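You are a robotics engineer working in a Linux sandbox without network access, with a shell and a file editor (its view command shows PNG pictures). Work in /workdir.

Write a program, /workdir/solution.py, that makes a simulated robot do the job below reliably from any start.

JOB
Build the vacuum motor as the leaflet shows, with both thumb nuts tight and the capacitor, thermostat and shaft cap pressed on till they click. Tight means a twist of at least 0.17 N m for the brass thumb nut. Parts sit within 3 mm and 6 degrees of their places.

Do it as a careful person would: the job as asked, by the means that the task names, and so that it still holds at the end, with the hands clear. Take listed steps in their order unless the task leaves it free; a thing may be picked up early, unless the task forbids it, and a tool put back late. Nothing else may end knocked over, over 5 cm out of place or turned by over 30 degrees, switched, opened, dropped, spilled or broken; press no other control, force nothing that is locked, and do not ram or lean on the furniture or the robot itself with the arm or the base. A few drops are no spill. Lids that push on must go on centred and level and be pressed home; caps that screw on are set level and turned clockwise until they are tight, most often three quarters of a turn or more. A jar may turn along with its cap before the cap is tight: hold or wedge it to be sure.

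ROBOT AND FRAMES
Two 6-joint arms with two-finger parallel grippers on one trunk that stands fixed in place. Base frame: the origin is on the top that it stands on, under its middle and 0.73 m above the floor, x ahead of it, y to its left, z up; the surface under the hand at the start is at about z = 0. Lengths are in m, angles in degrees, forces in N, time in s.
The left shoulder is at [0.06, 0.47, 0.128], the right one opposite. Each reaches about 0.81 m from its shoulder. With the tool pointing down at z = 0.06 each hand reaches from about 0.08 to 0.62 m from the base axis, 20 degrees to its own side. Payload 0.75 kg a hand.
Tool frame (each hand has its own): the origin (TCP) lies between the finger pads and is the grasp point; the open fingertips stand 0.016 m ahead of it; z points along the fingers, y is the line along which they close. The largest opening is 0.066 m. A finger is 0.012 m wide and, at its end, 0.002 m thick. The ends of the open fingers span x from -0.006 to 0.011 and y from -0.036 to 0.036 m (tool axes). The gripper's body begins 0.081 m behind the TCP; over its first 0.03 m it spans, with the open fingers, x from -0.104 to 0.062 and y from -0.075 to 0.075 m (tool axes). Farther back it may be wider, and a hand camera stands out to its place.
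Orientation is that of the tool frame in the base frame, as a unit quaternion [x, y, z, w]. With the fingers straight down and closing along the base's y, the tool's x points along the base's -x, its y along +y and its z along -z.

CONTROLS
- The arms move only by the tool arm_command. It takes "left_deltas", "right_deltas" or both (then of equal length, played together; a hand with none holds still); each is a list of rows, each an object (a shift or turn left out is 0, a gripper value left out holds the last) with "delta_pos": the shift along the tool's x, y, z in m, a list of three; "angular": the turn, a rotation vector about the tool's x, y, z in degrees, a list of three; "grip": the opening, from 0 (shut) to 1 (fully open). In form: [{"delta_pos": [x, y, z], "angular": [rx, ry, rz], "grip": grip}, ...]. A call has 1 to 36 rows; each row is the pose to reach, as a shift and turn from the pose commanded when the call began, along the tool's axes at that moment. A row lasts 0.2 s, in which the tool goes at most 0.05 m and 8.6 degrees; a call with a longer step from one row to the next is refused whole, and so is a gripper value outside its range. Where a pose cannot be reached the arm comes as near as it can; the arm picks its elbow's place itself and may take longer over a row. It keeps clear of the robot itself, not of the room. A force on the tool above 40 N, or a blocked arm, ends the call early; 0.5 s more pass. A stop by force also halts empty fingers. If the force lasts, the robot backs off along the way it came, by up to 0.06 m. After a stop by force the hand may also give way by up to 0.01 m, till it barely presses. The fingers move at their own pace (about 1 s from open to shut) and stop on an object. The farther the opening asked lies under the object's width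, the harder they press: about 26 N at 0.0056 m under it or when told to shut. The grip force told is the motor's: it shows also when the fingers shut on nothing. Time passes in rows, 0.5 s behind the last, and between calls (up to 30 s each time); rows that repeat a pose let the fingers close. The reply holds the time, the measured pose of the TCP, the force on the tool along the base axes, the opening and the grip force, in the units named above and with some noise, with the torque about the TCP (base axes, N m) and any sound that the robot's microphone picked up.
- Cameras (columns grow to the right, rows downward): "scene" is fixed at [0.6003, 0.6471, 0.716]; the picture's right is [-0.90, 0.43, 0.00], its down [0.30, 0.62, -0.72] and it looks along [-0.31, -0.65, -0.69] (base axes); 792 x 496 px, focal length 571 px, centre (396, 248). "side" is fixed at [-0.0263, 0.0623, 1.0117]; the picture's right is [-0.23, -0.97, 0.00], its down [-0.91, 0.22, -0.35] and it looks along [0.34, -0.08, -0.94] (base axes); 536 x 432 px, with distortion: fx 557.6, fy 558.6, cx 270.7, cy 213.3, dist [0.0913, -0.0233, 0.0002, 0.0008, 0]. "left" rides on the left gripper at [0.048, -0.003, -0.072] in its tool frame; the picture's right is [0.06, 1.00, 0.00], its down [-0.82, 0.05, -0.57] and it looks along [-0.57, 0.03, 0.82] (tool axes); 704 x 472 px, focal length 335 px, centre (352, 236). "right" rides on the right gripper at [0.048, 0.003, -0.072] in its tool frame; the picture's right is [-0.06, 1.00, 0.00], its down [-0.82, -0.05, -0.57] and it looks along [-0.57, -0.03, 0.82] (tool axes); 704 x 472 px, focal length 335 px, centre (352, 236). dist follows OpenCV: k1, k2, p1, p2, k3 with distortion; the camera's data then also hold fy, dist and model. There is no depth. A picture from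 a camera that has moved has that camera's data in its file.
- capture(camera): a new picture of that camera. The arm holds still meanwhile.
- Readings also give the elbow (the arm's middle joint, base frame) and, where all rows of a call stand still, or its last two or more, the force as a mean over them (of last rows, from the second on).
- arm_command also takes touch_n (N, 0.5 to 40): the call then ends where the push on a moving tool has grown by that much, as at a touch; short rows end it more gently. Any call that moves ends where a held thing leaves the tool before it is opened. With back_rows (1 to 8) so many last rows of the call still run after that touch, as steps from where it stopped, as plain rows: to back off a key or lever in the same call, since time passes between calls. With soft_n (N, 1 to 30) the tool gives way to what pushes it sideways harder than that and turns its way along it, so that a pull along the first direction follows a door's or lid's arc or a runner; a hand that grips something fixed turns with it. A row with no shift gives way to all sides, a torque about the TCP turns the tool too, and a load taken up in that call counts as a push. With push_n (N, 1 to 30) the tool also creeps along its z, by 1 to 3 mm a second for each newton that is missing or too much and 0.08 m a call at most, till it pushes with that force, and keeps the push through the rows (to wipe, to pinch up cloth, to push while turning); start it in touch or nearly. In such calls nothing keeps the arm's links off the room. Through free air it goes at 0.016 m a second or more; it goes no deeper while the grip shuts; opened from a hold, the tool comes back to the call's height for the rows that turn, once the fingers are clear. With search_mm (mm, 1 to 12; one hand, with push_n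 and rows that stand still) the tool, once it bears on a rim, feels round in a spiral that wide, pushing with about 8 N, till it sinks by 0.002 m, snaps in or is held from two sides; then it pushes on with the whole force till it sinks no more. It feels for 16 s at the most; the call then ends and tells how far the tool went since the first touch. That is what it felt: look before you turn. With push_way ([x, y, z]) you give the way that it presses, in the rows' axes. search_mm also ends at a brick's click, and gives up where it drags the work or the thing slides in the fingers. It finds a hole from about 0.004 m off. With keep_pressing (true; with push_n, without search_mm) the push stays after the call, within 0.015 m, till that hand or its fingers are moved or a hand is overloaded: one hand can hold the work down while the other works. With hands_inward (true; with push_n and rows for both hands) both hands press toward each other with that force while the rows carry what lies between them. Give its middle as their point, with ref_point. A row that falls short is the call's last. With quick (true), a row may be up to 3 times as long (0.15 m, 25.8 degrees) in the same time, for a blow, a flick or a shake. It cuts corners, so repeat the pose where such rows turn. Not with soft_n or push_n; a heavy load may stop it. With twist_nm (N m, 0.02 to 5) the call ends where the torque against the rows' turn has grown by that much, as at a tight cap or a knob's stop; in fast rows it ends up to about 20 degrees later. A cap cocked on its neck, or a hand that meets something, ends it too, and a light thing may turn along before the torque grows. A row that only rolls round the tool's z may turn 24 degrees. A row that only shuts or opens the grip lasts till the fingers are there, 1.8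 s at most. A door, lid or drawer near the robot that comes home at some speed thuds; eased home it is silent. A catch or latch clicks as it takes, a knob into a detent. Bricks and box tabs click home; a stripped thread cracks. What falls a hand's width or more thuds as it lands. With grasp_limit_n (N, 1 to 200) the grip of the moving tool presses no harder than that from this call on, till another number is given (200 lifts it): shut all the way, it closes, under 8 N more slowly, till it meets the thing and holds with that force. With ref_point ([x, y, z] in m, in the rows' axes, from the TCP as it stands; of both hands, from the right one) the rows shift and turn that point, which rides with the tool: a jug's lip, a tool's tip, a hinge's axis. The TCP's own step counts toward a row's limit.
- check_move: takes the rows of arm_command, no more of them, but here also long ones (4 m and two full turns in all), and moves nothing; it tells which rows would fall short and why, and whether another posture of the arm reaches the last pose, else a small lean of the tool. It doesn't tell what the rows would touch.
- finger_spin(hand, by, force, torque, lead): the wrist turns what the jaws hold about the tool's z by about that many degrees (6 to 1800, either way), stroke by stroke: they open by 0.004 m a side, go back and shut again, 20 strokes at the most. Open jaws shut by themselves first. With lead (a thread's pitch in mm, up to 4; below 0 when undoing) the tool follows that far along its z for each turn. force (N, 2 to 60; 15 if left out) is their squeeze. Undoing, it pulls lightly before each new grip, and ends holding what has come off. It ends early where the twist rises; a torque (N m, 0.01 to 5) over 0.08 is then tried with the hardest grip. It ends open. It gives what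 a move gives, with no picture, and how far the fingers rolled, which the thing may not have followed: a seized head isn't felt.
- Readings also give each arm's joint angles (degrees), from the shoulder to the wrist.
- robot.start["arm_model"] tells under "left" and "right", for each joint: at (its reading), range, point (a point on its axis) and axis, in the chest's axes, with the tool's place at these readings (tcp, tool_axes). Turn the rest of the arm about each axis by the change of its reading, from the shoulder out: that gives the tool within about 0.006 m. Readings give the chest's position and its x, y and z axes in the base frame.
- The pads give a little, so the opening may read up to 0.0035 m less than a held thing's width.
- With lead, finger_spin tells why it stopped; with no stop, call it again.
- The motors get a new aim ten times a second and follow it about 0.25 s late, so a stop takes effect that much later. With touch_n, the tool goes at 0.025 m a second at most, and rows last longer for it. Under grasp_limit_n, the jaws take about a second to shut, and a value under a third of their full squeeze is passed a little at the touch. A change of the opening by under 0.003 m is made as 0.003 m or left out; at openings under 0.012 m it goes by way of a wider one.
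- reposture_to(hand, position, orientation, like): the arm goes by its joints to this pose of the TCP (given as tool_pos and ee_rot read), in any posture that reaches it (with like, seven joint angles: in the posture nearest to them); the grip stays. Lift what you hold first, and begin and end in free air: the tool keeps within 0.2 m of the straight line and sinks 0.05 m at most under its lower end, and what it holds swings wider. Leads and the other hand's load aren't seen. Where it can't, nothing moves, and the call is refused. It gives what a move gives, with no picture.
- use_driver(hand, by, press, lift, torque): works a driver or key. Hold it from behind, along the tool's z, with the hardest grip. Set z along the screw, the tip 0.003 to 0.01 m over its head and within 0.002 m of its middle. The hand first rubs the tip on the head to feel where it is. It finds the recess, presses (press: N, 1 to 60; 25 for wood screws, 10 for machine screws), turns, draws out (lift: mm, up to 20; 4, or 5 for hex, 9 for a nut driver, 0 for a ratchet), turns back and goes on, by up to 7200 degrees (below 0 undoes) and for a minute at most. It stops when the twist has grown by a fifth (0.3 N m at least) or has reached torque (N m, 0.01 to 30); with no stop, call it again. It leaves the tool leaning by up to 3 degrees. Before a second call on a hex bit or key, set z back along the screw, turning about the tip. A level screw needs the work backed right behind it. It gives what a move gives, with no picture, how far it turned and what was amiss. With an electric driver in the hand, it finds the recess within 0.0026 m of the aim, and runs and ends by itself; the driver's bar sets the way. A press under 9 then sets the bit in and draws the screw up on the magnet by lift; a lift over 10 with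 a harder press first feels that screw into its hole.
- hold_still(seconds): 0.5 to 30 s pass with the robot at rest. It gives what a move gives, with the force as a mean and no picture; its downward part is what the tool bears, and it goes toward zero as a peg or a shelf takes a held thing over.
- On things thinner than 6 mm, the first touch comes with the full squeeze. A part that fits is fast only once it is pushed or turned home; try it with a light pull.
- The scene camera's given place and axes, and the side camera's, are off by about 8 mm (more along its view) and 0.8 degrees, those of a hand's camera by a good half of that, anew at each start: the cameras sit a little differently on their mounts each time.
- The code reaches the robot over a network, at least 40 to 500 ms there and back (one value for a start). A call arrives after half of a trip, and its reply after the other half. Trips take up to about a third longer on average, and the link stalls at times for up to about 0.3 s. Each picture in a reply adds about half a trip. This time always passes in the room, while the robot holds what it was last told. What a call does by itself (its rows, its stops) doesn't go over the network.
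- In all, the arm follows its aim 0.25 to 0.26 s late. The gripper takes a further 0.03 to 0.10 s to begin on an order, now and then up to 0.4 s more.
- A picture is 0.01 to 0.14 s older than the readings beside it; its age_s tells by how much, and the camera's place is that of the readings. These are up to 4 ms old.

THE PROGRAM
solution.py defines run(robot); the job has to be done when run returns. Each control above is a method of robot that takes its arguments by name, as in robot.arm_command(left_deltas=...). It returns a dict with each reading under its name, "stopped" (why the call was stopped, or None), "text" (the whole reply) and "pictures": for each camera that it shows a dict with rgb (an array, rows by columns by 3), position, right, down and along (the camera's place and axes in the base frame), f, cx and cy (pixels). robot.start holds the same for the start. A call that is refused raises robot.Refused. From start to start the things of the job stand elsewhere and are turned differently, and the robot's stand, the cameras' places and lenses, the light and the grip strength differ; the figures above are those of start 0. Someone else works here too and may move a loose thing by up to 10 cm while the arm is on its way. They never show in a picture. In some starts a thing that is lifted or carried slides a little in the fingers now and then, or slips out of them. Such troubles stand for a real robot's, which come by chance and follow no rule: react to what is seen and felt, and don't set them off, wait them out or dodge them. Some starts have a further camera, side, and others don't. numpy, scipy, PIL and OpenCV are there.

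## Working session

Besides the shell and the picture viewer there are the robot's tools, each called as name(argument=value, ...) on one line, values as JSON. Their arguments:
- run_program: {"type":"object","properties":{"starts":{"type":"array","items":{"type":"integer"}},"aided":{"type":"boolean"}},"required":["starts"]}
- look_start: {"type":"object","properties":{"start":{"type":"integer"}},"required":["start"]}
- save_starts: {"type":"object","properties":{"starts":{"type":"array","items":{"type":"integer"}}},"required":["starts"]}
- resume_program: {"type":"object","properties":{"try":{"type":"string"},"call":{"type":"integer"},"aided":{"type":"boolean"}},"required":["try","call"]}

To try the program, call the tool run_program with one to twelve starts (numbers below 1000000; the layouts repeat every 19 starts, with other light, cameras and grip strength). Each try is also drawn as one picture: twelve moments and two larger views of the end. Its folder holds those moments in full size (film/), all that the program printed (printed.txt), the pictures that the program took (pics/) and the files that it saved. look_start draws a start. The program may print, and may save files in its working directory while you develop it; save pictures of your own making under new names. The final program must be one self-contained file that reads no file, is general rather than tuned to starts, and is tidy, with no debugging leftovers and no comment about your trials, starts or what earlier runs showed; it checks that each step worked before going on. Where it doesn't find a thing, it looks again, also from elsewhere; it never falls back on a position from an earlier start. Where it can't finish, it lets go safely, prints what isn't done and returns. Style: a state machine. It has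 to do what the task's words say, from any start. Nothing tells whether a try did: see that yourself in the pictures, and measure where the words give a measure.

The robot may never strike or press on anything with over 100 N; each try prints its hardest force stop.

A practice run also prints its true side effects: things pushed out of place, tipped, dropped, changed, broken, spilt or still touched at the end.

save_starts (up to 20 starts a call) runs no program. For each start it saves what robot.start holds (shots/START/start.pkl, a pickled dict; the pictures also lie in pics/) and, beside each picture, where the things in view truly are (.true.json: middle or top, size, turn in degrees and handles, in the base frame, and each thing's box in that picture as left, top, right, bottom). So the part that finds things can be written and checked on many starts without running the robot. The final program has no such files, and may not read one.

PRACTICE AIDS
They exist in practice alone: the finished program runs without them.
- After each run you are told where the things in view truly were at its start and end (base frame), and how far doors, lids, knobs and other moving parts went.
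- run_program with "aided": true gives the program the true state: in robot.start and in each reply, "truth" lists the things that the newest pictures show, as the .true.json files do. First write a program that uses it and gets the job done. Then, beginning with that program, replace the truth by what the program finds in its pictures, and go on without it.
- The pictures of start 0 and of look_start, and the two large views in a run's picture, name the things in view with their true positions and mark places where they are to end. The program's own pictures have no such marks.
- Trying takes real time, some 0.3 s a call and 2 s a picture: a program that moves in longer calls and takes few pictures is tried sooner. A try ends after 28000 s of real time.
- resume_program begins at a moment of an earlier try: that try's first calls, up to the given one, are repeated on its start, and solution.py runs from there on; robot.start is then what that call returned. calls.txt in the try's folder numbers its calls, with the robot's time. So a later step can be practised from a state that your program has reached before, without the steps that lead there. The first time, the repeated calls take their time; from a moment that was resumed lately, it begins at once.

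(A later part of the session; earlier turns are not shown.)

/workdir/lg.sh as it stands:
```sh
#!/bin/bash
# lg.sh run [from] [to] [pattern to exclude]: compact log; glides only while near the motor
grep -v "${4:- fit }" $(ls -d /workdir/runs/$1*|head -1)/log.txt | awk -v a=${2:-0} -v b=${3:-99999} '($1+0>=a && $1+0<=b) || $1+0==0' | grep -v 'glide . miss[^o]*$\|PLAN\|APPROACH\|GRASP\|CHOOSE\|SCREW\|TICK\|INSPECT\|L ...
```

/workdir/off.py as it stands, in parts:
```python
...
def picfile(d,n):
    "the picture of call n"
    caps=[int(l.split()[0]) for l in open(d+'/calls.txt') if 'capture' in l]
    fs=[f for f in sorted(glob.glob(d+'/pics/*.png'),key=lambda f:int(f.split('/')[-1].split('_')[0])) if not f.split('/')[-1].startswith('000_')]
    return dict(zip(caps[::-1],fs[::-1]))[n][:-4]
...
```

run_program(starts=[79,81,82,80,73,85,86,87,88,89,90,91], aided=false)

```text
start 79: the program ran to its end; ended at 2226 s after 1222 calls; force stops 0; side effects: none; picture: runs/048_start79/film.png
truly, at the start (base frame, m): motor housing middle [0.32, 0.09, 0.092], turned -90.0 degrees; ball bearing middle [0.314, -0.121, 0.018], turned 101.0 degrees; ball bearing middle [0.26, -0.15, 0.018], turned -99.0 degrees; long steel spacer middle [0.199, 0.258, 0.016], turned -114.0 degrees; short nylon spacer middle [0.444, -0.141, 0.022], turned -106.0 degrees; long steel spacer middle [0.215, 0.499, 0.016], turned -164.0 degrees; short nylon spacer middle [0.34, -0.269, 0.022], turned -117.0 degrees; field coil middle [0.392, 0.413, 0.03], turned 44.0 degrees; armature middle [0.344, 0.24, 0.031], turned 171.0 degrees; brush plate middle [0.463, 0.149, 0.029], turned 176.0 degrees; carbon brush middle [0.447, 0.052, 0.021], turned -121.0 degrees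; carbon brush middle [0.378, -0.114, 0.021], turned 70.0 degrees; end bracket middle [0.426, -0.039, 0.019], turned -147.0 degrees; cooling fan middle [0.442, -0.214, 0.024], turned 144.0 degrees; brass thumb nut middle [0.361, -0.159, 0.023], turned -90.0 degrees; brass thumb nut middle [0.395, -0.33, 0.011], turned -110.0 degrees
truly, at the end (base frame, m): motor housing middle [0.32, 0.091, 0.092], turned -90.0 degrees; ball bearing middle [0.32, 0.092, 0.164], turned 35.0 degrees; ball bearing middle [0.32, 0.091, 0.062], turned -38.0 degrees; long steel spacer middle [0.32, 0.129, 0.072], turned 4.0 degrees; short nylon spacer middle [0.32, 0.13, 0.142], turned 3.0 degrees; long steel spacer middle [0.32, 0.053, 0.072], turned 19.0 degrees; short nylon spacer middle [0.319, 0.054, 0.142], turned -92.0 degrees; field coil middle [0.319, 0.092, 0.099], turned -90.0 degrees; armature middle [0.32, 0.091, 0.124], turned 55.0 degrees; brush plate middle [0.319, 0.092, 0.127], turned -90.0 degrees; carbon brush middle [0.287, 0.092, 0.142], turned 90.0 degrees; carbon brush middle [0.351, 0.091, 0.142], turned -90.0 degrees; end bracket middle [0.32, 0.092, 0.159], turned -91.0 degrees; cooling fan middle [0.32, 0.092, 0.182], turned 87.0 degrees; brass thumb nut middle [0.32, 0.129, 0.169], turned -24.0 degrees; brass thumb nut middle [0.32, 0.053, 0.169], turned -11.0 degrees
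TROUBLE 167 bearing approach the part is not where it was
TROUBLE 247 steel spacer bring the part slipped
The motor is built; the thumb nuts took 0.32 and 0.28 N m.
calls 1222 t 2226.0

start 81: the program ran to its end; ended at 1994 s after 1164 calls; force stops 0; side effects: none; picture: runs/048_start81/film.png
truly, at the start (base frame, m): motor housing middle [0.27, 0.04, 0.092], turned -90.0 degrees; ball bearing middle [0.348, 0.397, 0.018], turned -162.0 degrees; ball bearing middle [0.171, -0.108, 0.018], turned -121.0 degrees; long steel spacer middle [0.209, 0.418, 0.028], turned -21.0 degrees; short nylon spacer middle [0.243, 0.143, 0.022], turned 88.0 degrees; long steel spacer middle [0.129, 0.279, 0.016], turned -130.0 degrees; short nylon spacer middle [0.213, -0.124, 0.022], turned 20.0 degrees; field coil middle [0.31, 0.315, 0.03], turned -90.0 degrees; armature middle [0.4, 0.076, 0.031], turned -160.0 degrees; brush plate middle [0.41, 0.255, 0.029], turned -90.0 degrees; carbon brush middle [0.435, -0.028, 0.021], turned 99.0 degrees; carbon brush middle [0.314, -0.128, 0.021], turned -176.0 degrees; end bracket middle [0.406, -0.16, 0.019], turned 141.0 degrees; cooling fan middle [0.427, -0.273, 0.024], turned -43.0 degrees; brass thumb nut middle [0.226, -0.187, 0.023], turned 35.0 degrees; brass thumb nut middle [0.363, -0.25, 0.023], turned -10.0 degrees
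truly, at the end (base frame, m): motor housing middle [0.273, 0.037, 0.092], turned -93.0 degrees; ball bearing middle [0.273, 0.037, 0.062], turned 148.0 degrees; short nylon spacer middle [0.274, 0.075, 0.142], turned 50.0 degrees; long steel spacer middle [0.274, 0.076, 0.072], turned -14.0 degrees; short nylon spacer middle [0.271, 0.0, 0.142], turned 18.0 degrees; field coil middle [0.273, 0.037, 0.099], turned -93.0 degrees; armature middle [0.273, 0.038, 0.124], turned -46.0 degrees; brush plate middle [0.273, 0.037, 0.127], turned -93.0 degrees; carbon brush middle [0.305, 0.035, 0.142], turned -93.0 degrees; carbon brush middle [0.241, 0.038, 0.142], turned 88.0 degrees; end bracket middle [0.272, 0.038, 0.159], turned 87.0 degrees; cooling fan middle [0.272, 0.038, 0.182], turned -4.0 degrees; brass thumb nut middle [0.274, 0.075, 0.169], turned 57.0 degrees; brass thumb nut middle [0.271, -0.001, 0.169], turned 16.0 degrees; red shaft cap middle [0.273, 0.038, 0.202], turned -11.0 degrees; yellow capacitor middle [0.233, 0.065, 0.068], turned -92.0 degrees
TROUBLE 392 brush plate insert the part is not in the fingers
The motor is built; the thumb nuts took 0.29 and 0.33 N m.
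calls 1164 t 1994.4

start 82: the program ran to its end; ended at 2732 s after 1385 calls; force stops 0; side effects: none; picture: runs/048_start82/film.png
truly, at the start (base frame, m): motor housing middle [0.27, 0.09, 0.092], turned -90.0 degrees; ball bearing middle [0.307, 0.337, 0.018], turned 79.0 degrees; ball bearing middle [0.206, -0.084, 0.018], turned -111.0 degrees; long steel spacer middle [0.242, 0.352, 0.028], turned -179.0 degrees; short nylon spacer middle [0.153, 0.107, 0.01], turned -14.0 degrees; long steel spacer middle [0.173, 0.317, 0.028], turned 123.0 degrees; short nylon spacer middle [0.155, -0.007, 0.01], turned -165.0 degrees; field coil middle [0.354, 0.471, 0.026], turned -4.0 degrees; armature middle [0.291, 0.225, 0.031], turned 18.0 degrees; brush plate middle [0.41, 0.305, 0.029], turned -90.0 degrees; carbon brush middle [0.424, 0.006, 0.021], turned -26.0 degrees; carbon brush middle [0.385, -0.113, 0.021], turned 178.0 degrees; end bracket middle [0.417, 0.113, 0.019], turned -83.0 degrees; cooling fan middle [0.286, -0.218, 0.024], turned -34.0 degrees; brass thumb nut middle [0.215, -0.172, 0.023], turned 87.0 degrees; brass thumb nut middle [0.371, -0.237, 0.023], turned -141.0 degrees
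truly, at the end (base frame, m): motor housing middle [0.27, 0.09, 0.092], turned -91.0 degrees; ball bearing middle [0.27, 0.089, 0.164], turned 48.0 degrees; ball bearing middle [0.269, 0.09, 0.062], turned 120.0 degrees; long steel spacer middle [0.269, 0.051, 0.072], turned 33.0 degrees; short nylon spacer middle [0.271, 0.128, 0.142], turned -77.0 degrees; short nylon spacer middle [0.269, 0.053, 0.142], turned 117.0 degrees; field coil middle [0.27, 0.09, 0.099], turned -91.0 degrees; armature middle [0.27, 0.09, 0.124], turned 137.0 degrees; brush plate middle [0.27, 0.089, 0.127], turned -92.0 degrees; carbon brush middle [0.238, 0.09, 0.142], turned 89.0 degrees; carbon brush middle [0.301, 0.088, 0.142], turned -92.0 degrees; end bracket middle [0.27, 0.089, 0.159], turned -92.0 degrees; cooling fan middle [0.27, 0.089, 0.182], turned -91.0 degrees; brass thumb nut middle [0.27, 0.128, 0.169], turned 63.0 degrees; brass thumb nut middle [0.269, 0.052, 0.169], turned -89.0 degrees; red shaft cap middle [0.27, 0.09, 0.202], turned -82.0 degrees
TROUBLE 99 thermostat approach the part is not where it was
TROUBLE 708 end bracket lower the part is not in the fingers
The motor is built; the thumb nuts took 0.28 and 0.30 N m.
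calls 1385 t 2732.3

start 80: the program ran to its end; ended at 1967 s after 1061 calls; force stops 0; side effects: none; picture: runs/048_start80/film.png
truly, at the start (base frame, m): motor housing middle [0.317, -0.075, 0.092], turned -89.0 degrees; ball bearing middle [0.18, 0.054, 0.006], turned 131.0 degrees; ball bearing middle [0.244, -0.296, 0.018], turned -76.0 degrees; long steel spacer middle [0.21, 0.128, 0.028], turned -87.0 degrees; short nylon spacer middle [0.288, -0.255, 0.022], turned 29.0 degrees; long steel spacer middle [0.297, 0.211, 0.028], turned -84.0 degrees; short nylon spacer middle [0.349, -0.451, 0.022], turned -30.0 degrees; field coil middle [0.466, 0.259, 0.03], turned -49.0 degrees; armature middle [0.478, 0.014, 0.031], turned 6.0 degrees; brush plate middle [0.401, 0.143, 0.029], turned 90.0 degrees; carbon brush middle [0.454, -0.098, 0.021], turned -71.0 degrees; carbon brush middle [0.332, -0.233, 0.021], turned -147.0 degrees; end bracket middle [0.468, -0.189, 0.019], turned 94.0 degrees; cooling fan middle [0.323, -0.399, 0.024], turned -96.0 degrees; brass thumb nut middle [0.488, -0.401, 0.023], turned 27.0 degrees; brass thumb nut middle [0.339, -0.314, 0.023], turned -105.0 degrees
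truly, at the end (base frame, m): motor housing middle [0.318, -0.073, 0.092], turned -89.0 degrees; ball bearing middle [0.318, -0.073, 0.062], turned 45.0 degrees; long steel spacer middle [0.318, -0.035, 0.072], turned -167.0 degrees; short nylon spacer middle [0.318, -0.035, 0.142], turned 63.0 degrees; long steel spacer middle [0.319, -0.111, 0.072], turned -42.0 degrees; short nylon spacer middle [0.318, -0.111, 0.142], turned 20.0 degrees; field coil middle [0.317, -0.073, 0.099], turned -89.0 degrees; armature middle [0.318, -0.073, 0.124], turned 54.0 degrees; brush plate middle [0.319, -0.074, 0.127], turned -89.0 degrees; carbon brush middle [0.351, -0.074, 0.142], turned -89.0 degrees; carbon brush middle [0.287, -0.074, 0.142], turned 91.0 degrees; end bracket middle [0.318, -0.073, 0.159], turned 90.0 degrees; cooling fan middle [0.318, -0.073, 0.182], turned -88.0 degrees; brass thumb nut middle [0.319, -0.111, 0.169], turned 70.0 degrees; brass thumb nut middle [0.317, -0.035, 0.169], turned -84.0 degrees; red shaft cap middle [0.318, -0.073, 0.202], turned -108.0 degrees
The motor is built; the thumb nuts took 0.31 and 0.33 N m.
calls 1061 t 1966.8

start 73: the program ran to its end; ended at 1331 s after 577 calls; force stops 0; side effects: none; picture: runs/048_start73/film.png
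truly, at the start (base frame, m): motor housing middle [0.364, 0.051, 0.092], turned -177.0 degrees; ball bearing middle [0.249, -0.047, 0.018], turned -29.0 degrees; ball bearing middle [0.156, -0.015, 0.012], turned -123.0 degrees; long steel spacer middle [0.279, 0.397, 0.028], turned 59.0 degrees; short nylon spacer middle [0.24, 0.013, 0.022], turned -122.0 degrees; long steel spacer middle [0.141, 0.278, 0.016], turned -89.0 degrees; short nylon spacer middle [0.334, -0.267, 0.022], turned 173.0 degrees; field coil middle [0.31, 0.315, 0.03], turned -90.0 degrees; armature middle [0.279, 0.229, 0.031], turned -100.0 degrees; brush plate middle [0.41, 0.255, 0.029], turned -90.0 degrees; carbon brush middle [0.44, -0.071, 0.021], turned 177.0 degrees; carbon brush middle [0.316, -0.162, 0.021], turned 127.0 degrees; end bracket middle [0.385, -0.11, 0.019], turned -90.0 degrees; cooling fan middle [0.268, -0.28, 0.024], turned -163.0 degrees; brass thumb nut middle [0.374, -0.276, 0.023], turned -12.0 degrees; brass thumb nut middle [0.267, -0.335, 0.023], turned 177.0 degrees
truly, at the end (base frame, m): motor housing middle [0.364, 0.051, 0.092], turned -177.0 degrees; ball bearing middle [0.249, -0.047, 0.018], turned -29.0 degrees; ball bearing middle [0.156, -0.015, 0.012], turned -124.0 degrees; long steel spacer middle [0.279, 0.397, 0.028], turned 59.0 degrees; short nylon spacer middle [0.24, 0.013, 0.022], turned -122.0 degrees; long steel spacer middle [0.141, 0.278, 0.016], turned -89.0 degrees; short nylon spacer middle [0.334, -0.267, 0.022], turned 173.0 degrees; field coil middle [0.31, 0.315, 0.03], turned -90.0 degrees; armature middle [0.277, 0.217, 0.031], turned -100.0 degrees; brush plate middle [0.41, 0.255, 0.029], turned -90.0 degrees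; carbon brush middle [0.44, -0.071, 0.021], turned 177.0 degrees; carbon brush middle [0.316, -0.162, 0.021], turned 127.0 degrees; end bracket middle [0.385, -0.11, 0.019], turned -90.0 degrees; cooling fan middle [0.268, -0.28, 0.024], turned -163.0 degrees; brass thumb nut middle [0.374, -0.276, 0.023], turned -12.0 degrees; brass thumb nut middle [0.267, -0.335, 0.023], turned 177.0 degrees
TROUBLE 117 capacitor plan no grasp was found
TROUBLE 162 capacitor plan no grasp was found
TROUBLE 218 capacitor plan no grasp was found
TROUBLE 267 capacitor plan no grasp was found
TROUBLE 312 capacitor plan no grasp was found
TROUBLE 363 capacitor plan no grasp was found
TROUBLE 410 capacitor grasp the arm was stopped
TROUBLE 470 capacitor grasp the arm was stopped
TROUBLE 527 capacitor plan no grasp was found
TROUBLE 572 capacitor grasp the arm was stopped
Stopped, since the arm was stopped. Not fitted: capacitor, bearing, steel spacer, steel spacer, field coil, armature, brush plate, brush, brush, nylon spacer, nylon spacer, end bracket, thumb nut, thumb nut, bearing, fan, shaft cap.
calls 577 t 1331.2

start 85: the program ran to its end; ended at 2299 s after 1281 calls; force stops 0; side effects: none; picture: runs/048_start85/film.png
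truly, at the start (base frame, m): motor housing middle [0.32, 0.09, 0.092], turned -90.0 degrees; ball bearing middle [0.289, 0.218, 0.018], turned 167.0 degrees; ball bearing middle [0.203, 0.098, 0.012], turned -110.0 degrees; long steel spacer middle [0.185, 0.27, 0.016], turned 33.0 degrees; short nylon spacer middle [0.247, -0.05, 0.022], turned 12.0 degrees; long steel spacer middle [0.25, 0.408, 0.028], turned -87.0 degrees; short nylon spacer middle [0.375, -0.183, 0.022], turned -8.0 degrees; field coil middle [0.385, 0.451, 0.03], turned -58.0 degrees; armature middle [0.49, 0.197, 0.031], turned 164.0 degrees; brush plate middle [0.46, 0.305, 0.029], turned -90.0 degrees; carbon brush middle [0.464, 0.103, 0.021], turned -150.0 degrees; carbon brush middle [0.495, -0.117, 0.021], turned 170.0 degrees; end bracket middle [0.46, -0.008, 0.019], turned 93.0 degrees; cooling fan middle [0.44, -0.154, 0.024], turned -178.0 degrees; brass thumb nut middle [0.236, -0.085, 0.023], turned 90.0 degrees; brass thumb nut middle [0.419, -0.269, 0.023], turned -125.0 degrees
truly, at the end (base frame, m): motor housing middle [0.319, 0.09, 0.092], turned -91.0 degrees; ball bearing middle [0.319, 0.09, 0.164], turned 129.0 degrees; ball bearing middle [0.319, 0.09, 0.062], turned -114.0 degrees; long steel spacer middle [0.32, 0.128, 0.072], turned 143.0 degrees; short nylon spacer middle [0.32, 0.128, 0.142], turned 43.0 degrees; long steel spacer middle [0.319, 0.052, 0.072], turned 40.0 degrees; short nylon spacer middle [0.319, 0.053, 0.142], turned 17.0 degrees; field coil middle [0.319, 0.09, 0.099], turned -91.0 degrees; armature middle [0.319, 0.09, 0.124], turned -12.0 degrees; brush plate middle [0.319, 0.09, 0.127], turned -91.0 degrees; carbon brush middle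 [0.286, 0.09, 0.142], turned 90.0 degrees; carbon brush middle [0.351, 0.089, 0.142], turned -91.0 degrees; end bracket middle [0.319, 0.09, 0.159], turned 88.0 degrees; cooling fan middle [0.319, 0.09, 0.182], turned 177.0 degrees; brass thumb nut middle [0.32, 0.128, 0.169], turned 104.0 degrees; brass thumb nut middle [0.319, 0.052, 0.169], turned -68.0 degrees
TROUBLE 326 field coil bring the part slipped
TROUBLE 914 thumb nut grasp the part slipped
The motor is built; the thumb nuts took 0.27 and 0.29 N m.
calls 1281 t 2298.9

start 86: the program ran to its end; ended at 2166 s after 1273 calls; force stops 0; side effects: none; picture: runs/048_start86/film.png
truly, at the start (base frame, m): motor housing middle [0.298, 0.053, 0.092], turned -90.0 degrees; ball bearing middle [0.191, 0.174, 0.018], turned 11.0 degrees; ball bearing middle [0.18, -0.172, 0.018], turned 92.0 degrees; long steel spacer middle [0.24, 0.204, 0.028], turned -155.0 degrees; short nylon spacer middle [0.349, -0.271, 0.022], turned -31.0 degrees; long steel spacer middle [0.149, 0.278, 0.008], turned -90.0 degrees; short nylon spacer middle [0.222, -0.158, 0.022], turned 138.0 degrees; field coil middle [0.313, 0.357, 0.03], turned -93.0 degrees; armature middle [0.322, 0.249, 0.031], turned 61.0 degrees; brush plate middle [0.41, 0.255, 0.029], turned -90.0 degrees; carbon brush middle [0.349, -0.17, 0.021], turned 151.0 degrees; carbon brush middle [0.333, -0.062, 0.021], turned -158.0 degrees; end bracket middle [0.425, -0.045, 0.019], turned -105.0 degrees; cooling fan middle [0.444, -0.211, 0.024], turned -98.0 degrees; brass thumb nut middle [0.411, -0.294, 0.023], turned -9.0 degrees; brass thumb nut middle [0.195, -0.228, 0.023], turned 121.0 degrees
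truly, at the end (base frame, m): motor housing middle [0.298, 0.052, 0.092], turned -90.0 degrees; ball bearing middle [0.298, 0.052, 0.062], turned 180.0 degrees; ball bearing middle [0.298, 0.052, 0.164], turned 84.0 degrees; long steel spacer middle [0.299, 0.09, 0.072], turned 100.0 degrees; short nylon spacer middle [0.297, 0.014, 0.142], turned 1.0 degrees; long steel spacer middle [0.298, 0.013, 0.072], turned -63.0 degrees; short nylon spacer middle [0.298, 0.09, 0.142], turned 158.0 degrees; field coil middle [0.298, 0.052, 0.099], turned -90.0 degrees; armature middle [0.298, 0.052, 0.124], turned -42.0 degrees; brush plate middle [0.297, 0.052, 0.127], turned -90.0 degrees; carbon brush middle [0.329, 0.052, 0.142], turned -90.0 degrees; carbon brush middle [0.265, 0.052, 0.142], turned 90.0 degrees; end bracket middle [0.298, 0.052, 0.159], turned -91.0 degrees; cooling fan middle [0.298, 0.052, 0.182], turned -90.0 degrees; brass thumb nut middle [0.298, 0.014, 0.169], turned 29.0 degrees; brass thumb nut middle [0.298, 0.09, 0.169], turned 111.0 degrees
TROUBLE 79 thermostat approach the part is not where it was
TROUBLE 327 bearing insert the part does not go in
The motor is built; the thumb nuts took 0.31 and 0.32 N m.
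calls 1273 t 2165.7

start 87: the program ran to its end; ended at 1671 s after 1034 calls; force stops 0; side effects: none; picture: runs/048_start87/film.png
truly, at the start (base frame, m): motor housing middle [0.27, 0.04, 0.092], turned -90.0 degrees; ball bearing middle [0.158, 0.048, 0.013], turned 121.0 degrees; ball bearing middle [0.17, -0.179, 0.018], turned -17.0 degrees; long steel spacer middle [0.119, 0.23, 0.016], turned -35.0 degrees; short nylon spacer middle [0.337, -0.284, 0.022], turned 54.0 degrees; long steel spacer middle [0.279, 0.429, 0.016], turned -170.0 degrees; short nylon spacer middle [0.215, -0.152, 0.022], turned 176.0 degrees; field coil middle [0.389, 0.41, 0.03], turned -27.0 degrees; armature middle [0.421, 0.039, 0.03], turned 18.0 degrees; brush plate middle [0.416, 0.264, 0.029], turned 92.0 degrees; carbon brush middle [0.331, -0.115, 0.021], turned 14.0 degrees; carbon brush middle [0.449, -0.085, 0.021], turned -42.0 degrees; end bracket middle [0.385, -0.11, 0.019], turned -90.0 degrees; cooling fan middle [0.366, -0.208, 0.024], turned 12.0 degrees; brass thumb nut middle [0.215, -0.198, 0.023], turned 175.0 degrees; brass thumb nut middle [0.401, -0.281, 0.023], turned 167.0 degrees
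truly, at the end (base frame, m): motor housing middle [0.271, 0.04, 0.092], turned -91.0 degrees; ball bearing middle [0.272, 0.04, 0.062], turned 136.0 degrees; ball bearing middle [0.271, 0.041, 0.164], turned -31.0 degrees; long steel spacer middle [0.271, 0.077, 0.072], turned -121.0 degrees; short nylon spacer middle [0.27, 0.002, 0.142], turned 85.0 degrees; long steel spacer middle [0.271, 0.001, 0.072], turned 100.0 degrees; short nylon spacer middle [0.272, 0.078, 0.142], turned -172.0 degrees; field coil middle [0.271, 0.041, 0.099], turned -91.0 degrees; armature middle [0.271, 0.04, 0.124], turned 170.0 degrees; brush plate middle [0.27, 0.041, 0.127], turned 89.0 degrees; carbon brush middle [0.239, 0.041, 0.142], turned 89.0 degrees; carbon brush middle [0.303, 0.041, 0.142], turned -91.0 degrees; end bracket middle [0.271, 0.041, 0.159], turned -91.0 degrees; cooling fan middle [0.272, 0.041, 0.182], turned 42.0 degrees; brass thumb nut middle [0.272, 0.078, 0.169], turned 172.0 degrees; brass thumb nut middle [0.271, 0.002, 0.169], turned -164.0 degrees
The motor is built; the thumb nuts took 0.25 and 0.29 N m.
calls 1034 t 1671.1

start 88: the program ran to its end; ended at 2805 s after 1676 calls; force stops 0; side effects: none; picture: runs/048_start88/film.png
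truly, at the start (base frame, m): motor housing middle [0.32, -0.01, 0.092], turned -90.0 degrees; ball bearing middle [0.193, -0.014, 0.006], turned -62.0 degrees; ball bearing middle [0.208, -0.139, 0.013], turned 110.0 degrees; long steel spacer middle [0.246, 0.253, 0.028], turned 127.0 degrees; short nylon spacer middle [0.329, -0.404, 0.01], turned 86.0 degrees; long steel spacer middle [0.192, 0.364, 0.016], turned 12.0 degrees; short nylon spacer middle [0.496, -0.313, 0.022], turned 179.0 degrees; field coil middle [0.448, 0.326, 0.03], turned 163.0 degrees; armature middle [0.456, 0.011, 0.031], turned -169.0 degrees; brush plate middle [0.451, 0.174, 0.029], turned -97.0 degrees; carbon brush middle [0.318, 0.19, 0.021], turned 124.0 degrees; carbon brush middle [0.377, -0.227, 0.021], turned -9.0 degrees; end bracket middle [0.468, -0.125, 0.019], turned 92.0 degrees; cooling fan middle [0.402, -0.4, 0.02], turned 173.0 degrees; brass thumb nut middle [0.476, -0.268, 0.023], turned 161.0 degrees; brass thumb nut middle [0.376, -0.288, 0.023], turned -132.0 degrees
truly, at the end (base frame, m): motor housing middle [0.323, -0.01, 0.092], turned -90.0 degrees; ball bearing middle [0.323, -0.01, 0.062], turned -97.0 degrees; ball bearing middle [0.323, -0.01, 0.164], turned 7.0 degrees; long steel spacer middle [0.323, 0.027, 0.072], turned 27.0 degrees; long steel spacer middle [0.323, -0.049, 0.072], turned 152.0 degrees; short nylon spacer middle [0.323, 0.028, 0.142], turned -116.0 degrees; field coil middle [0.323, -0.01, 0.099], turned 90.0 degrees; armature middle [0.323, -0.01, 0.124], turned 101.0 degrees; brush plate middle [0.324, -0.01, 0.127], turned -90.0 degrees; carbon brush middle [0.292, -0.01, 0.142], turned 90.0 degrees; carbon brush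 middle [0.356, -0.009, 0.142], turned -91.0 degrees; end bracket middle [0.323, -0.009, 0.159], turned 90.0 degrees; cooling fan middle [0.323, -0.01, 0.182], turned -34.0 degrees; brass thumb nut middle [0.323, -0.048, 0.169], turned -158.0 degrees; brass thumb nut middle [0.323, 0.028, 0.169], turned -51.0 degrees; red shaft cap middle [0.199, -0.298, 0.008], turned -118.0 degrees
TROUBLE 310 armature bring the part slipped
TROUBLE 383 armature insert the part is not in the fingers
TROUBLE 1139 fan inspect the part is not seen in its place
TROUBLE 1187 fan approach the part is not where it was
TROUBLE 1230 fan study the part is not where it was
TROUBLE 1279 fan study the part is not where it was
TROUBLE 1363 fan study the part is not where it was
TROUBLE 1412 fan study the part is not where it was
TROUBLE 1455 fan study the part is not where it was
TROUBLE 1542 fan study the part is not where it was
TROUBLE 1627 fan study the part is not where it was
TROUBLE 1673 fan study the part is not where it was
Stopped, since the part is not where it was. Not fitted: fan, shaft cap.
calls 1676 t 2805.2

start 89: the program ran to its end; ended at 1976 s after 1211 calls; force stops 0; side effects: none; picture: runs/048_start89/film.png
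truly, at the start (base frame, m): motor housing middle [0.27, 0.04, 0.092], turned -90.0 degrees; ball bearing middle [0.156, 0.128, 0.013], turned -24.0 degrees; ball bearing middle [0.258, 0.15, 0.018], turned -54.0 degrees; long steel spacer middle [0.219, 0.43, 0.016], turned 118.0 degrees; short nylon spacer middle [0.344, -0.208, 0.022], turned 139.0 degrees; long steel spacer middle [0.148, 0.34, 0.016], turned -47.0 degrees; short nylon spacer middle [0.307, -0.353, 0.008], turned 176.0 degrees; field coil middle [0.431, 0.356, 0.03], turned -179.0 degrees; armature middle [0.385, 0.161, 0.03], turned -162.0 degrees; brush plate middle [0.41, 0.255, 0.029], turned -90.0 degrees; carbon brush middle [0.274, -0.179, 0.021], turned 111.0 degrees; carbon brush middle [0.355, -0.099, 0.021], turned 17.0 degrees; end bracket middle [0.425, -0.036, 0.019], turned 73.0 degrees; cooling fan middle [0.373, -0.289, 0.024], turned -163.0 degrees; brass thumb nut middle [0.119, -0.102, 0.011], turned -46.0 degrees; brass thumb nut middle [0.261, -0.137, 0.023], turned -100.0 degrees
truly, at the end (base frame, m): motor housing middle [0.271, 0.042, 0.092], turned -92.0 degrees; ball bearing middle [0.271, 0.042, 0.164], turned 104.0 degrees; ball bearing middle [0.271, 0.042, 0.062], turned -131.0 degrees; long steel spacer middle [0.269, 0.004, 0.072], turned 10.0 degrees; short nylon spacer middle [0.272, 0.08, 0.142], turned 18.0 degrees; long steel spacer middle [0.273, 0.08, 0.072], turned 74.0 degrees; short nylon spacer middle [0.269, 0.004, 0.142], turned 164.0 degrees; field coil middle [0.271, 0.041, 0.099], turned 88.0 degrees; armature middle [0.271, 0.042, 0.124], turned -4.0 degrees; brush plate middle [0.27, 0.042, 0.127], turned -92.0 degrees; carbon brush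 middle [0.302, 0.041, 0.142], turned -92.0 degrees; carbon brush middle [0.238, 0.044, 0.142], turned 88.0 degrees; end bracket middle [0.271, 0.043, 0.159], turned 87.0 degrees; cooling fan middle [0.271, 0.042, 0.182], turned -92.0 degrees; brass thumb nut middle [0.269, 0.004, 0.169], turned -26.0 degrees; brass thumb nut middle [0.272, 0.08, 0.169], turned -117.0 degrees
TROUBLE 553 nylon spacer lower the part sticks on its way down
The motor is built; the thumb nuts took 0.33 and 0.33 N m.
calls 1211 t 1976.3

start 90: the program ran to its end; ended at 1706 s after 1075 calls; force stops 0; side effects: none; picture: runs/048_start90/film.png
truly, at the start (base frame, m): motor housing middle [0.32, 0.04, 0.092], turned -90.0 degrees; ball bearing middle [0.229, 0.15, 0.018], turned -40.0 degrees; ball bearing middle [0.379, -0.255, 0.018], turned 65.0 degrees; long steel spacer middle [0.219, 0.359, 0.028], turned 8.0 degrees; short nylon spacer middle [0.461, -0.258, 0.022], turned -76.0 degrees; long steel spacer middle [0.236, 0.313, 0.028], turned -78.0 degrees; short nylon spacer middle [0.245, -0.166, 0.022], turned -143.0 degrees; field coil middle [0.391, 0.439, 0.025], turned 99.0 degrees; armature middle [0.482, 0.091, 0.03], turned 139.0 degrees; brush plate middle [0.377, 0.257, 0.029], turned -136.0 degrees; carbon brush middle [0.466, 0.002, 0.021], turned -155.0 degrees; carbon brush middle [0.371, -0.175, 0.021], turned 152.0 degrees; end bracket middle [0.485, -0.16, 0.019], turned 82.0 degrees; cooling fan middle [0.321, -0.354, 0.017], turned -108.0 degrees; brass thumb nut middle [0.243, -0.083, 0.023], turned -163.0 degrees; brass thumb nut middle [0.407, -0.337, 0.023], turned -38.0 degrees
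truly, at the end (base frame, m): motor housing middle [0.321, 0.04, 0.092], turned -91.0 degrees; ball bearing middle [0.321, 0.04, 0.062], turned 105.0 degrees; long steel spacer middle [0.32, 0.001, 0.072], turned 149.0 degrees; long steel spacer middle [0.321, 0.078, 0.072], turned -2.0 degrees; short nylon spacer middle [0.322, 0.077, 0.142], turned -124.0 degrees; field coil middle [0.321, 0.041, 0.099], turned 89.0 degrees; armature middle [0.321, 0.04, 0.124], turned -45.0 degrees; brush plate middle [0.322, 0.04, 0.127], turned -91.0 degrees; carbon brush middle [0.29, 0.041, 0.142], turned 89.0 degrees; carbon brush middle [0.354, 0.039, 0.142], turned -91.0 degrees; end bracket middle [0.32, 0.039, 0.159], turned 89.0 degrees; cooling fan middle [0.321, 0.04, 0.182], turned 44.0 degrees; brass thumb nut middle [0.322, 0.078, 0.169], turned -137.0 degrees; brass thumb nut middle [0.321, 0.002, 0.169], turned 0.0 degrees; red shaft cap middle [0.321, 0.04, 0.202], turned -177.0 degrees; yellow capacitor middle [0.281, 0.067, 0.068], turned 89.0 degrees
The motor is built; the thumb nuts took 0.29 and 0.29 N m.
calls 1075 t 1706.3

start 91: the program ran to its end; ended at 1945 s after 1175 calls; force stops 0; side effects: none; picture: runs/048_start91/film.png
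truly, at the start (base frame, m): motor housing middle [0.339, -0.004, 0.092], turned 139.0 degrees; ball bearing middle [0.174, -0.152, 0.018], turned -74.0 degrees; ball bearing middle [0.17, -0.207, 0.018], turned 110.0 degrees; long steel spacer middle [0.249, 0.303, 0.028], turned -97.0 degrees; short nylon spacer middle [0.221, -0.05, 0.022], turned -93.0 degrees; long steel spacer middle [0.193, 0.362, 0.028], turned -180.0 degrees; short nylon spacer middle [0.345, -0.291, 0.022], turned -138.0 degrees; field coil middle [0.31, 0.265, 0.03], turned -90.0 degrees; armature middle [0.274, 0.122, 0.031], turned -6.0 degrees; brush plate middle [0.41, 0.205, 0.029], turned -90.0 degrees; carbon brush middle [0.281, -0.135, 0.021], turned 42.0 degrees; carbon brush middle [0.285, -0.19, 0.021], turned -90.0 degrees; end bracket middle [0.414, -0.201, 0.019], turned 29.0 degrees; cooling fan middle [0.271, -0.375, 0.024], turned 144.0 degrees; brass thumb nut middle [0.203, 0.021, 0.023], turned -70.0 degrees; brass thumb nut middle [0.125, -0.109, 0.011], turned 179.0 degrees
truly, at the end (base frame, m): motor housing middle [0.342, -0.006, 0.092], turned 138.0 degrees; ball bearing middle [0.342, -0.006, 0.062], turned -26.0 degrees; ball bearing middle [0.342, -0.006, 0.164], turned 94.0 degrees; long steel spacer middle [0.369, -0.032, 0.072], turned -119.0 degrees; short nylon spacer middle [0.37, -0.031, 0.142], turned -66.0 degrees; long steel spacer middle [0.314, 0.02, 0.072], turned 40.0 degrees; short nylon spacer middle [0.314, 0.02, 0.142], turned -148.0 degrees; field coil middle [0.342, -0.006, 0.099], turned -42.0 degrees; armature middle [0.342, -0.006, 0.124], turned -6.0 degrees; brush plate middle [0.341, -0.005, 0.127], turned 137.0 degrees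; carbon brush middle [0.364, 0.019, 0.142], turned -43.0 degrees; carbon brush middle [0.32, -0.028, 0.142], turned 136.0 degrees; end bracket middle [0.342, -0.006, 0.159], turned 136.0 degrees; cooling fan middle [0.342, -0.006, 0.182], turned -178.0 degrees; brass thumb nut middle [0.37, -0.031, 0.169], turned -51.0 degrees; brass thumb nut middle [0.314, 0.02, 0.169], turned 46.0 degrees
TROUBLE 320 armature grasp the part is not in the fingers
The motor is built; the thumb nuts took 0.25 and 0.29 N m.
calls 1175 t 1944.5
```

```bash
cd /workdir; grep -h "SHOWS" runs/048_start88/log.txt | tail -6; W=190 ./lg.sh 048_start88 1120 1290 | grep -v "WATCH\|CHECK\|off \[" | head -50; echo; for r in runs/04[68]_*; do awk '/INSPECT/{k=$4" "$5} /SHOWS/{ if (k ~ /^fan/) printf "%s %s %s %s | ", $4,$5,$6,$8 }' $r/log.txt; echo $r; done
```

```text
1100 1918s   SHOWS r True 0.84 shown 0.95 [-0.3 -0.1  0.7] [ 0.4 -0.4 -0. ]
1130 1981s   SHOWS l False 0.40 shown 1.00 [-0.2 -0.3  0.2] [0.6 0.5 0.7]
1131 1981s   SHOWS r False 0.34 shown 0.76 [-0.6 -0.6  0.1] [ 0.   0.2 -0.1]
1135 1990s   SHOWS r False 0.39 shown 1.00 [ 0.6 -0.2  0.4] [ 0.7  0.2 -0. ]
1137 1994s   SHOWS r False 0.40 shown 1.00 [-0.3 -0.2 -0.4] [-0.3  0.2  0.3]
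1139 1999s   SHOWS r False 0.36 shown 1.00 [-0.4 -0.7 -0.4] [0.5 0.2 0.1]
0 0s SURVEY thermostat cpu2 18:11 59MB
1130 1981s SHOWS l False 0.40 shown 1.00 [-0.2 -0.3 0.2] [0.6 0.5 0.7]
1131 1981s SHOWS r False 0.34 shown 0.76 [-0.6 -0.6 0.1] [0. 0.2 -0.1]
1135 1990s SHOWS r False 0.39 shown 1.00 [0.6 -0.2 0.4] [0.7 0.2 -0.]
1137 1994s SHOWS r False 0.40 shown 1.00 [-0.3 -0.2 -0.4] [-0.3 0.2 0.3]
1139 1999s SHOWS r False 0.36 shown 1.00 [-0.4 -0.7 -0.4] [0.5 0.2 0.1]
1139 1999s TROUBLE the part is not seen in its place
1139 1999s RECOVER fan cpu351 18:56 195MB
1142 2006s SEARCH fan cpu351 18:56 195MB
1183 2058s move right lean -50 19.2 cost 3.9 goal
1187 2071s TROUBLE the part is not where it was
1187 2071s RECOVER fan cpu360 18:56 219MB
1190 2080s SEARCH fan cpu360 18:56 219MB
1226 2126s STUDY fan cpu366 18:57 213MB
1230 2138s TROUBLE the part is not where it was
1230 2138s RECOVER fan cpu368 18:57 213MB
1233 2144s SEARCH fan cpu368 18:57 213MB
1275 2197s STUDY fan cpu375 18:57 220MB
1279 2210s TROUBLE the part is not where it was
1279 2210s RECOVER fan cpu376 18:57 230MB
1282 2216s SEARCH fan cpu376 18:57 230MB

l True 0.59 1.00 | r True 0.73 1.00 | runs/046_start61
l True 0.57 1.00 | r True 0.65 0.95 | runs/046_start62
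l True 0.54 1.00 | r no motor shown | runs/046_start63
l True 0.52 1.00 | r True 0.67 0.87 | runs/046_start64
l True 0.61 1.00 | r True 0.70 1.00 | runs/046_start65
l True 0.57 1.00 | r no motor shown | runs/046_start66
l True 0.61 1.00 | r True 0.65 0.70 | runs/046_start67
l True 0.56 1.00 | r True 0.61 1.00 | runs/046_start68
l True 0.61 1.00 | r True 0.65 0.87 | runs/046_start69
l True 0.61 1.00 | r True 0.65 1.00 | runs/046_start70
l True 0.59 1.00 | r True 0.66 0.90 | runs/046_start71
l True 0.62 1.00 | r True 0.66 0.67 | runs/046_start72
runs/048_start73
l True 0.60 1.00 | r no motor shown | runs/048_start79
l True 0.60 1.00 | r True 0.72 1.00 | runs/048_start80
l False 0.49 1.00 | r True 0.66 0.88 | runs/048_start81
l True 0.57 1.00 | r no motor shown | runs/048_start82
l True 0.58 1.00 | r no motor shown | runs/048_start85
l True 0.56 1.00 | r True 0.66 1.00 | runs/048_start86
l True 0.56 1.00 | r True 0.63 0.73 | runs/048_start87
l False 0.40 1.00 | r False 0.34 0.76 | r False 0.39 1.00 | r False 0.40 1.00 | r False 0.36 1.00 | runs/048_start88
l True 0.55 1.00 | r True 0.64 0.91 | runs/048_start89
l True 0.61 1.00 | r True 0.63 0.93 | runs/048_start90
l True 0.57 1.00 | r True 0.64 0.87 | runs/048_start91
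```

```bash
cd /workdir && W=260 ./lg.sh 048_start73 100 600 | grep -v "WATCH\|CHECK\|off \[\|RECOVER\|SEARCH" | head -70; python3 - <<'EOF'
from off import *
d=glob.glob('runs/048_start88')[0]
ims=[cv2.resize(cv2.imread(picfile(d,n)+'.png'),(528,354)) for n in (1130,1135,1139,1185,1187,1230)]
cv2.imwrite('v/a.png',np.vstack([np.hstack(ims[:3]),np.hstack(ims[3:])]))
EOF
```

```text
0 0s SURVEY thermostat cpu2 18:11 59MB
101 211s CLICK thermostat cpu55 18:17 167MB
103 215s ! arm_command None ['heard: snap']
107 219s SHOWS l True 0.70 shown 1.00 [0.2 0.2 -0.2] [0.5 0.3 -0.]
108 219s SHOWS r True 0.64 shown 1.00 [-0.1 -0. 0.1] [0. 0.1 -0.]
108 219s STUDY capacitor cpu57 18:18 177MB
117 251s seen capacitor q1.68 lead 0.72 n2 at [217.1 435.8 10.5] moved [0.2 -0.5 0.3] 1deg tilt 89 mark 0.02
117 251s TROUBLE no grasp was found
156 311s STUDY capacitor cpu105 18:21 218MB
162 361s seen capacitor q1.69 lead 0.73 n2 at [216.9 435.6 10.4] moved [0.2 -0.4 0.4] 2deg tilt 89 mark 0.01
162 361s TROUBLE no grasp was found
205 424s move left lean -120 12.5 cost 2.8 [148. 156. 10.]
209 459s seen capacitor q1.79 lead 0.23 n0 at [217.5 435.4 10.3] moved [1. -1.2 -0.] 178deg tilt 90 
212 469s seen capacitor q1.79 lead 0.28 n1 at [217.5 435.4 10.3] moved [1. -1.2 -0.] 2deg tilt 90 mark 0.03
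215 485s seen capacitor q1.79 lead 0.37 n2 at [217.9 436.4 11.] moved [1.5 -0.2 0.7] 2deg tilt 90 mark 0.01
218 497s seen capacitor q1.79 lead 0.43 n3 at [217.9 436.4 11.] moved [1.5 -0.2 0.7] 179deg tilt 90 mark 0.08
218 497s TROUBLE no grasp was found
261 562s STUDY capacitor cpu205 18:28 233MB
267 610s seen capacitor q1.64 lead 0.77 n2 at [217.4 435.8 10.8] moved [0.2 -0.9 0.6] 1deg tilt 89 mark 0.03
267 610s TROUBLE no grasp was found
306 669s STUDY capacitor cpu251 18:32 222MB
312 719s seen capacitor q1.70 lead 0.75 n2 at [217.1 435.4 10.4] moved [0.2 -1.2 0.3] 1deg tilt 89 mark 0.02
312 719s TROUBLE no grasp was found
357 784s STUDY capacitor cpu302 18:35 229MB
363 834s seen capacitor q1.65 lead 0.66 n2 at [217.2 435.3 10.6] moved [0.2 -1.1 0.2] 2deg tilt 89 mark 0.00
363 834s TROUBLE no grasp was found
404 895s move left lean -40 24.0 cost 7.0 [202. 85.6 22.]
407 932s seen capacitor q1.89 lead 0.83 n0 at [218.2 436. 11.] moved [1.5 0.5 0.9] 3deg tilt 90 mark 0.06
410 938s ! arm_command None ["left hand out of reach, approached as far as the arm can: row 2 (row 2: the arm would meet the robot's body; short by 0.004 m and 0.0 degrees)"]
410 938s TROUBLE the arm was stopped
453 1000s move left lean -120 12.5 cost 2.9 [148. 156. 10.]
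458 1038s seen capacitor q1.88 lead 0.18 n0 at [218. 436.3 11.2] moved [1.3 0.4 1.1] 2deg tilt 90 
461 1048s seen capacitor q1.88 lead 0.26 n1 at [218. 436.3 11.2] moved [1.3 0.4 1.1] 178deg tilt 90 mark 0.01
463 1052s seen capacitor q1.88 lead 0.33 n2 at [218. 436.3 11.2] moved [1.3 0.4 1.1] 178deg tilt 90 mark 0.10
463 1052s move left lean 140 24.0 cost 13.3 [130. 145.6 10.]
467 1073s seen capacitor q1.79 lead 0.75 n2 at [218.2 436. 10.9] moved [0.2 -0.3 -0.3] 1deg tilt 90 mark 0.26
470 1081s ! arm_command None ["left hand out of reach, approached as far as the arm can: row 2 (row 2: the arm would meet the robot's body; short by 0.004 m and 0.0 degrees)"]
470 1081s TROUBLE the arm was stopped
517 1146s move left lean -40 24.0 cost 9.5 [214. 94.4 22.]
520 1183s seen capacitor q1.77 lead 0.77 n0 at [218.1 435.9 11.] moved [1.4 0.7 0.9] 179deg tilt 90 mark 0.06
520 1183s STUDY capacitor cpu451 18:43 229MB
527 1216s seen capacitor q1.68 lead 0.75 n2 at [217.2 435.4 10.4] moved [-1. -0.5 -0.5] 2deg tilt 89 mark 0.08
527 1216s TROUBLE no grasp was found
566 1277s move left lean -40 24.0 cost 11.3 [130. 133.6 10.]
569 1314s seen capacitor q1.86 lead 0.80 n0 at [218.1 436. 10.9] moved [1.3 1. 1.] 2deg tilt 90 mark 0.06
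572 1320s ! arm_command None ["left hand out of reach, approached as far as the arm can: row 3 (row 3: the arm would meet the robot's body; short by 0.005 m and 0.0 degrees)"]
572 1320s TROUBLE the arm was stopped
577 1331s REPORT capacitor cpu502 18:45 224MB
```

View /workdir/v/a.png

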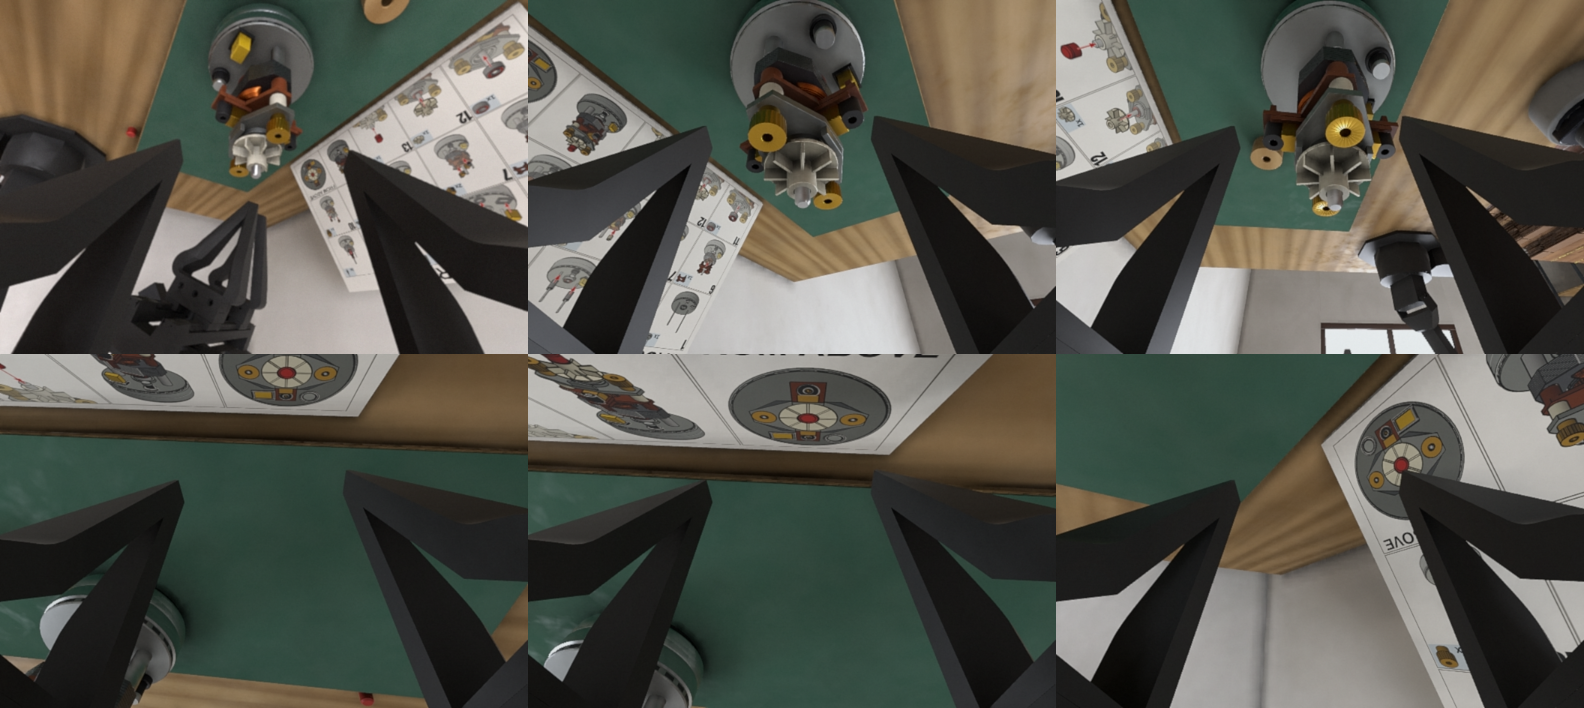

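```bash
cd /workdir && W=200 ./lg.sh 048_start88 1100 1131 "XXX" | grep -v "SURVEY" | head -60; python3 - <<'EOF'
from off import *
d=glob.glob('runs/048_start88')[0]
fs=[f for f in sorted(glob.glob(d+'/dbg/*.jpg')) if 1101<=int(f.split('/')[-1][:4])<=1131]
print([f.split('/')[-1] for f in fs])
EOF
```

```text
1100 1918s SHOWS r True 0.84 shown 0.95 [-0.3 -0.1 0.7] [0.4 -0.4 -0.]
1100 1918s move right lean 20 19.2 cost 1.5 goal
1107 1934s seen fan q1.42 lead 0.77 n0 at [400.2 -405.6 20.9] moved [1.1 -0.3 0.7] 3deg tilt 25 
1112 1942s gripped miss [-0.1 -1. -0.3] w17.9
1114 1945s fit r n1 0.58 shown 0.73 d [0.1 0.6 -0.]
1114 1945s fit r n1 0.57 shown 0.73 d [0.2 0.8 0.2]
1114 1945s CHECK held [-0.8 0.1 0.4] [0.4 2.8 -0.1] w17.9 
1114 1945s BRING fan cpu335 18:55 195MB
1117 1957s INSERT fan cpu337 18:55 195MB
1119 1957s fit r n1 0.33 shown 0.73 d [-0. -0.1 0.1]
1119 1957s fit r n1 0.35 shown 0.73 d [-0. -0.2 -0.1]
1119 1957s fit r n1 0.35 shown 0.75 d [0.2 1.4 2.8]
1119 1957s fit r n1 0.36 shown 0.76 d [0.2 5.4 0.6]
1119 1957s CHECK held [-0.8 0.1 0.3] [0.4 3. -0.1] w17.6 
1119 1957s fit r n18 0.73 shown 0.34 d [-0.5 0.6 -0.6]
1119 1957s fit r n1 0.26 shown 1.00 d [-0.7 0.1 -0.4]
1119 1957s fit l n18 0.61 shown 1.00 d [-0.3 1. -0.2]
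1119 1957s fit l n1 0.49 shown 1.00 d [0.4 0.1 2.3]
1119 1957s fit l n1 0.41 shown 1.00 d [0.2 -0.8 -0.1]
1119 1957s fit l n18 0.61 shown 1.00 d [-0.3 1. 0.2]
1119 1957s fit l n1 0.49 shown 1.00 d [0.4 0.1 2.4]
1119 1957s fit l n1 0.47 shown 1.00 d [-1.1 -1.6 2.3]
1119 1957s WATCH [-0.5 2.1 17.3] [-0.3 -0.2 0.2] play [0.5 -0.3 0.] [0.1 0.2 0.] held [-0.7 0.1 0.2] [0.4 3.1 -0.1]
1120 1964s off [0.2 -0.5 10.1] [0.1 -0.3 -0.] F[7.8, 15.3, 6.7] w17.6 
1122 1964s fit r n1 0.33 shown 0.73 d [-0. 0. -0.]
1122 1964s fit r n1 0.34 shown 0.72 d [0.1 0.3 -0.5]
1122 1964s fit r n1 0.35 shown 0.77 d [-0. 1.6 -1.]
1122 1964s fit r n1 0.36 shown 0.76 d [0.3 5. 1.]
1122 1964s CHECK held [-0.7 0.1 0.2] [0.4 3.2 -0.] w17.6 
1122 1964s fit r n18 0.69 shown 0.34 d [-0.1 -0. 0.3]
1122 1964s fit r n1 0.14 shown 1.00 d [1. 0.6 -1.1]
1122 1964s fit l n18 0.62 shown 1.00 d [-0.2 0.8 -0.]
1122 1964s fit l n1 0.57 shown 1.00 d [0.3 0.1 2.9]
1122 1964s fit l n1 0.39 shown 1.00 d [-0.1 -0.1 0.]
1122 1964s fit l n18 0.62 shown 1.00 d [-0.2 0.8 0.5]
1122 1964s fit l n1 0.57 shown 1.00 d [0.2 0.1 3.5]
1122 1964s fit l n1 0.46 shown 1.00 d [-1.4 -1. 2.4]
1122 1964s WATCH [0.6 -0.1 9.8] [0. -0.2 0.] play [0.7 -0.4 0.] [0.2 0.2 0.] held [-0.7 0.1 0.2] [0.4 3.2 -0.1]
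1123 1970s off [0.3 0.5 3.3] [0. -0.5 -0.] F[4.9, 7.5, 0.3] w17.6 
1124 1972s off [0.3 0.7 -3.7] [-0.1 -0.3 0.1] F[2.5, 5.6, 5.0] w17.6 
1125 1975s off [-0.1 0.4 -22.9] [-0.3 -0.2 -0.] F[7.3, 11.6, 4.6] w17.6 
1126 1977s off [1.5 1.1 -32.1] [-0. -0.7 0.] F[2.2, 5.1, 12.0] w17.6 
1130 1981s SHOWS l False 0.40 shown 1.00 [-0.2 -0.3 0.2] [0.6 0.5 0.7]
1131 1981s SHOWS r False 0.34 shown 0.76 [-0.6 -0.6 0.1] [0. 0.2 -0.1]
['1107_right.jpg', '1114_right.jpg', '1119_left.jpg', '1119_right.jpg', '1122_left.jpg', '1122_right.jpg', '1130_left.jpg', '1131_right.jpg']
```

```bash
cd /workdir && python3 - <<'EOF'
import cv2,numpy as np
d='runs/048_start88/dbg/'
ims=[cv2.imread(d+n+'.jpg')[0:520,440:960] for n in ('1114_right','1119_right','1131_right')]
cv2.imwrite('v/a.png',np.hstack(ims))
EOF
```

```text
(no output)
```

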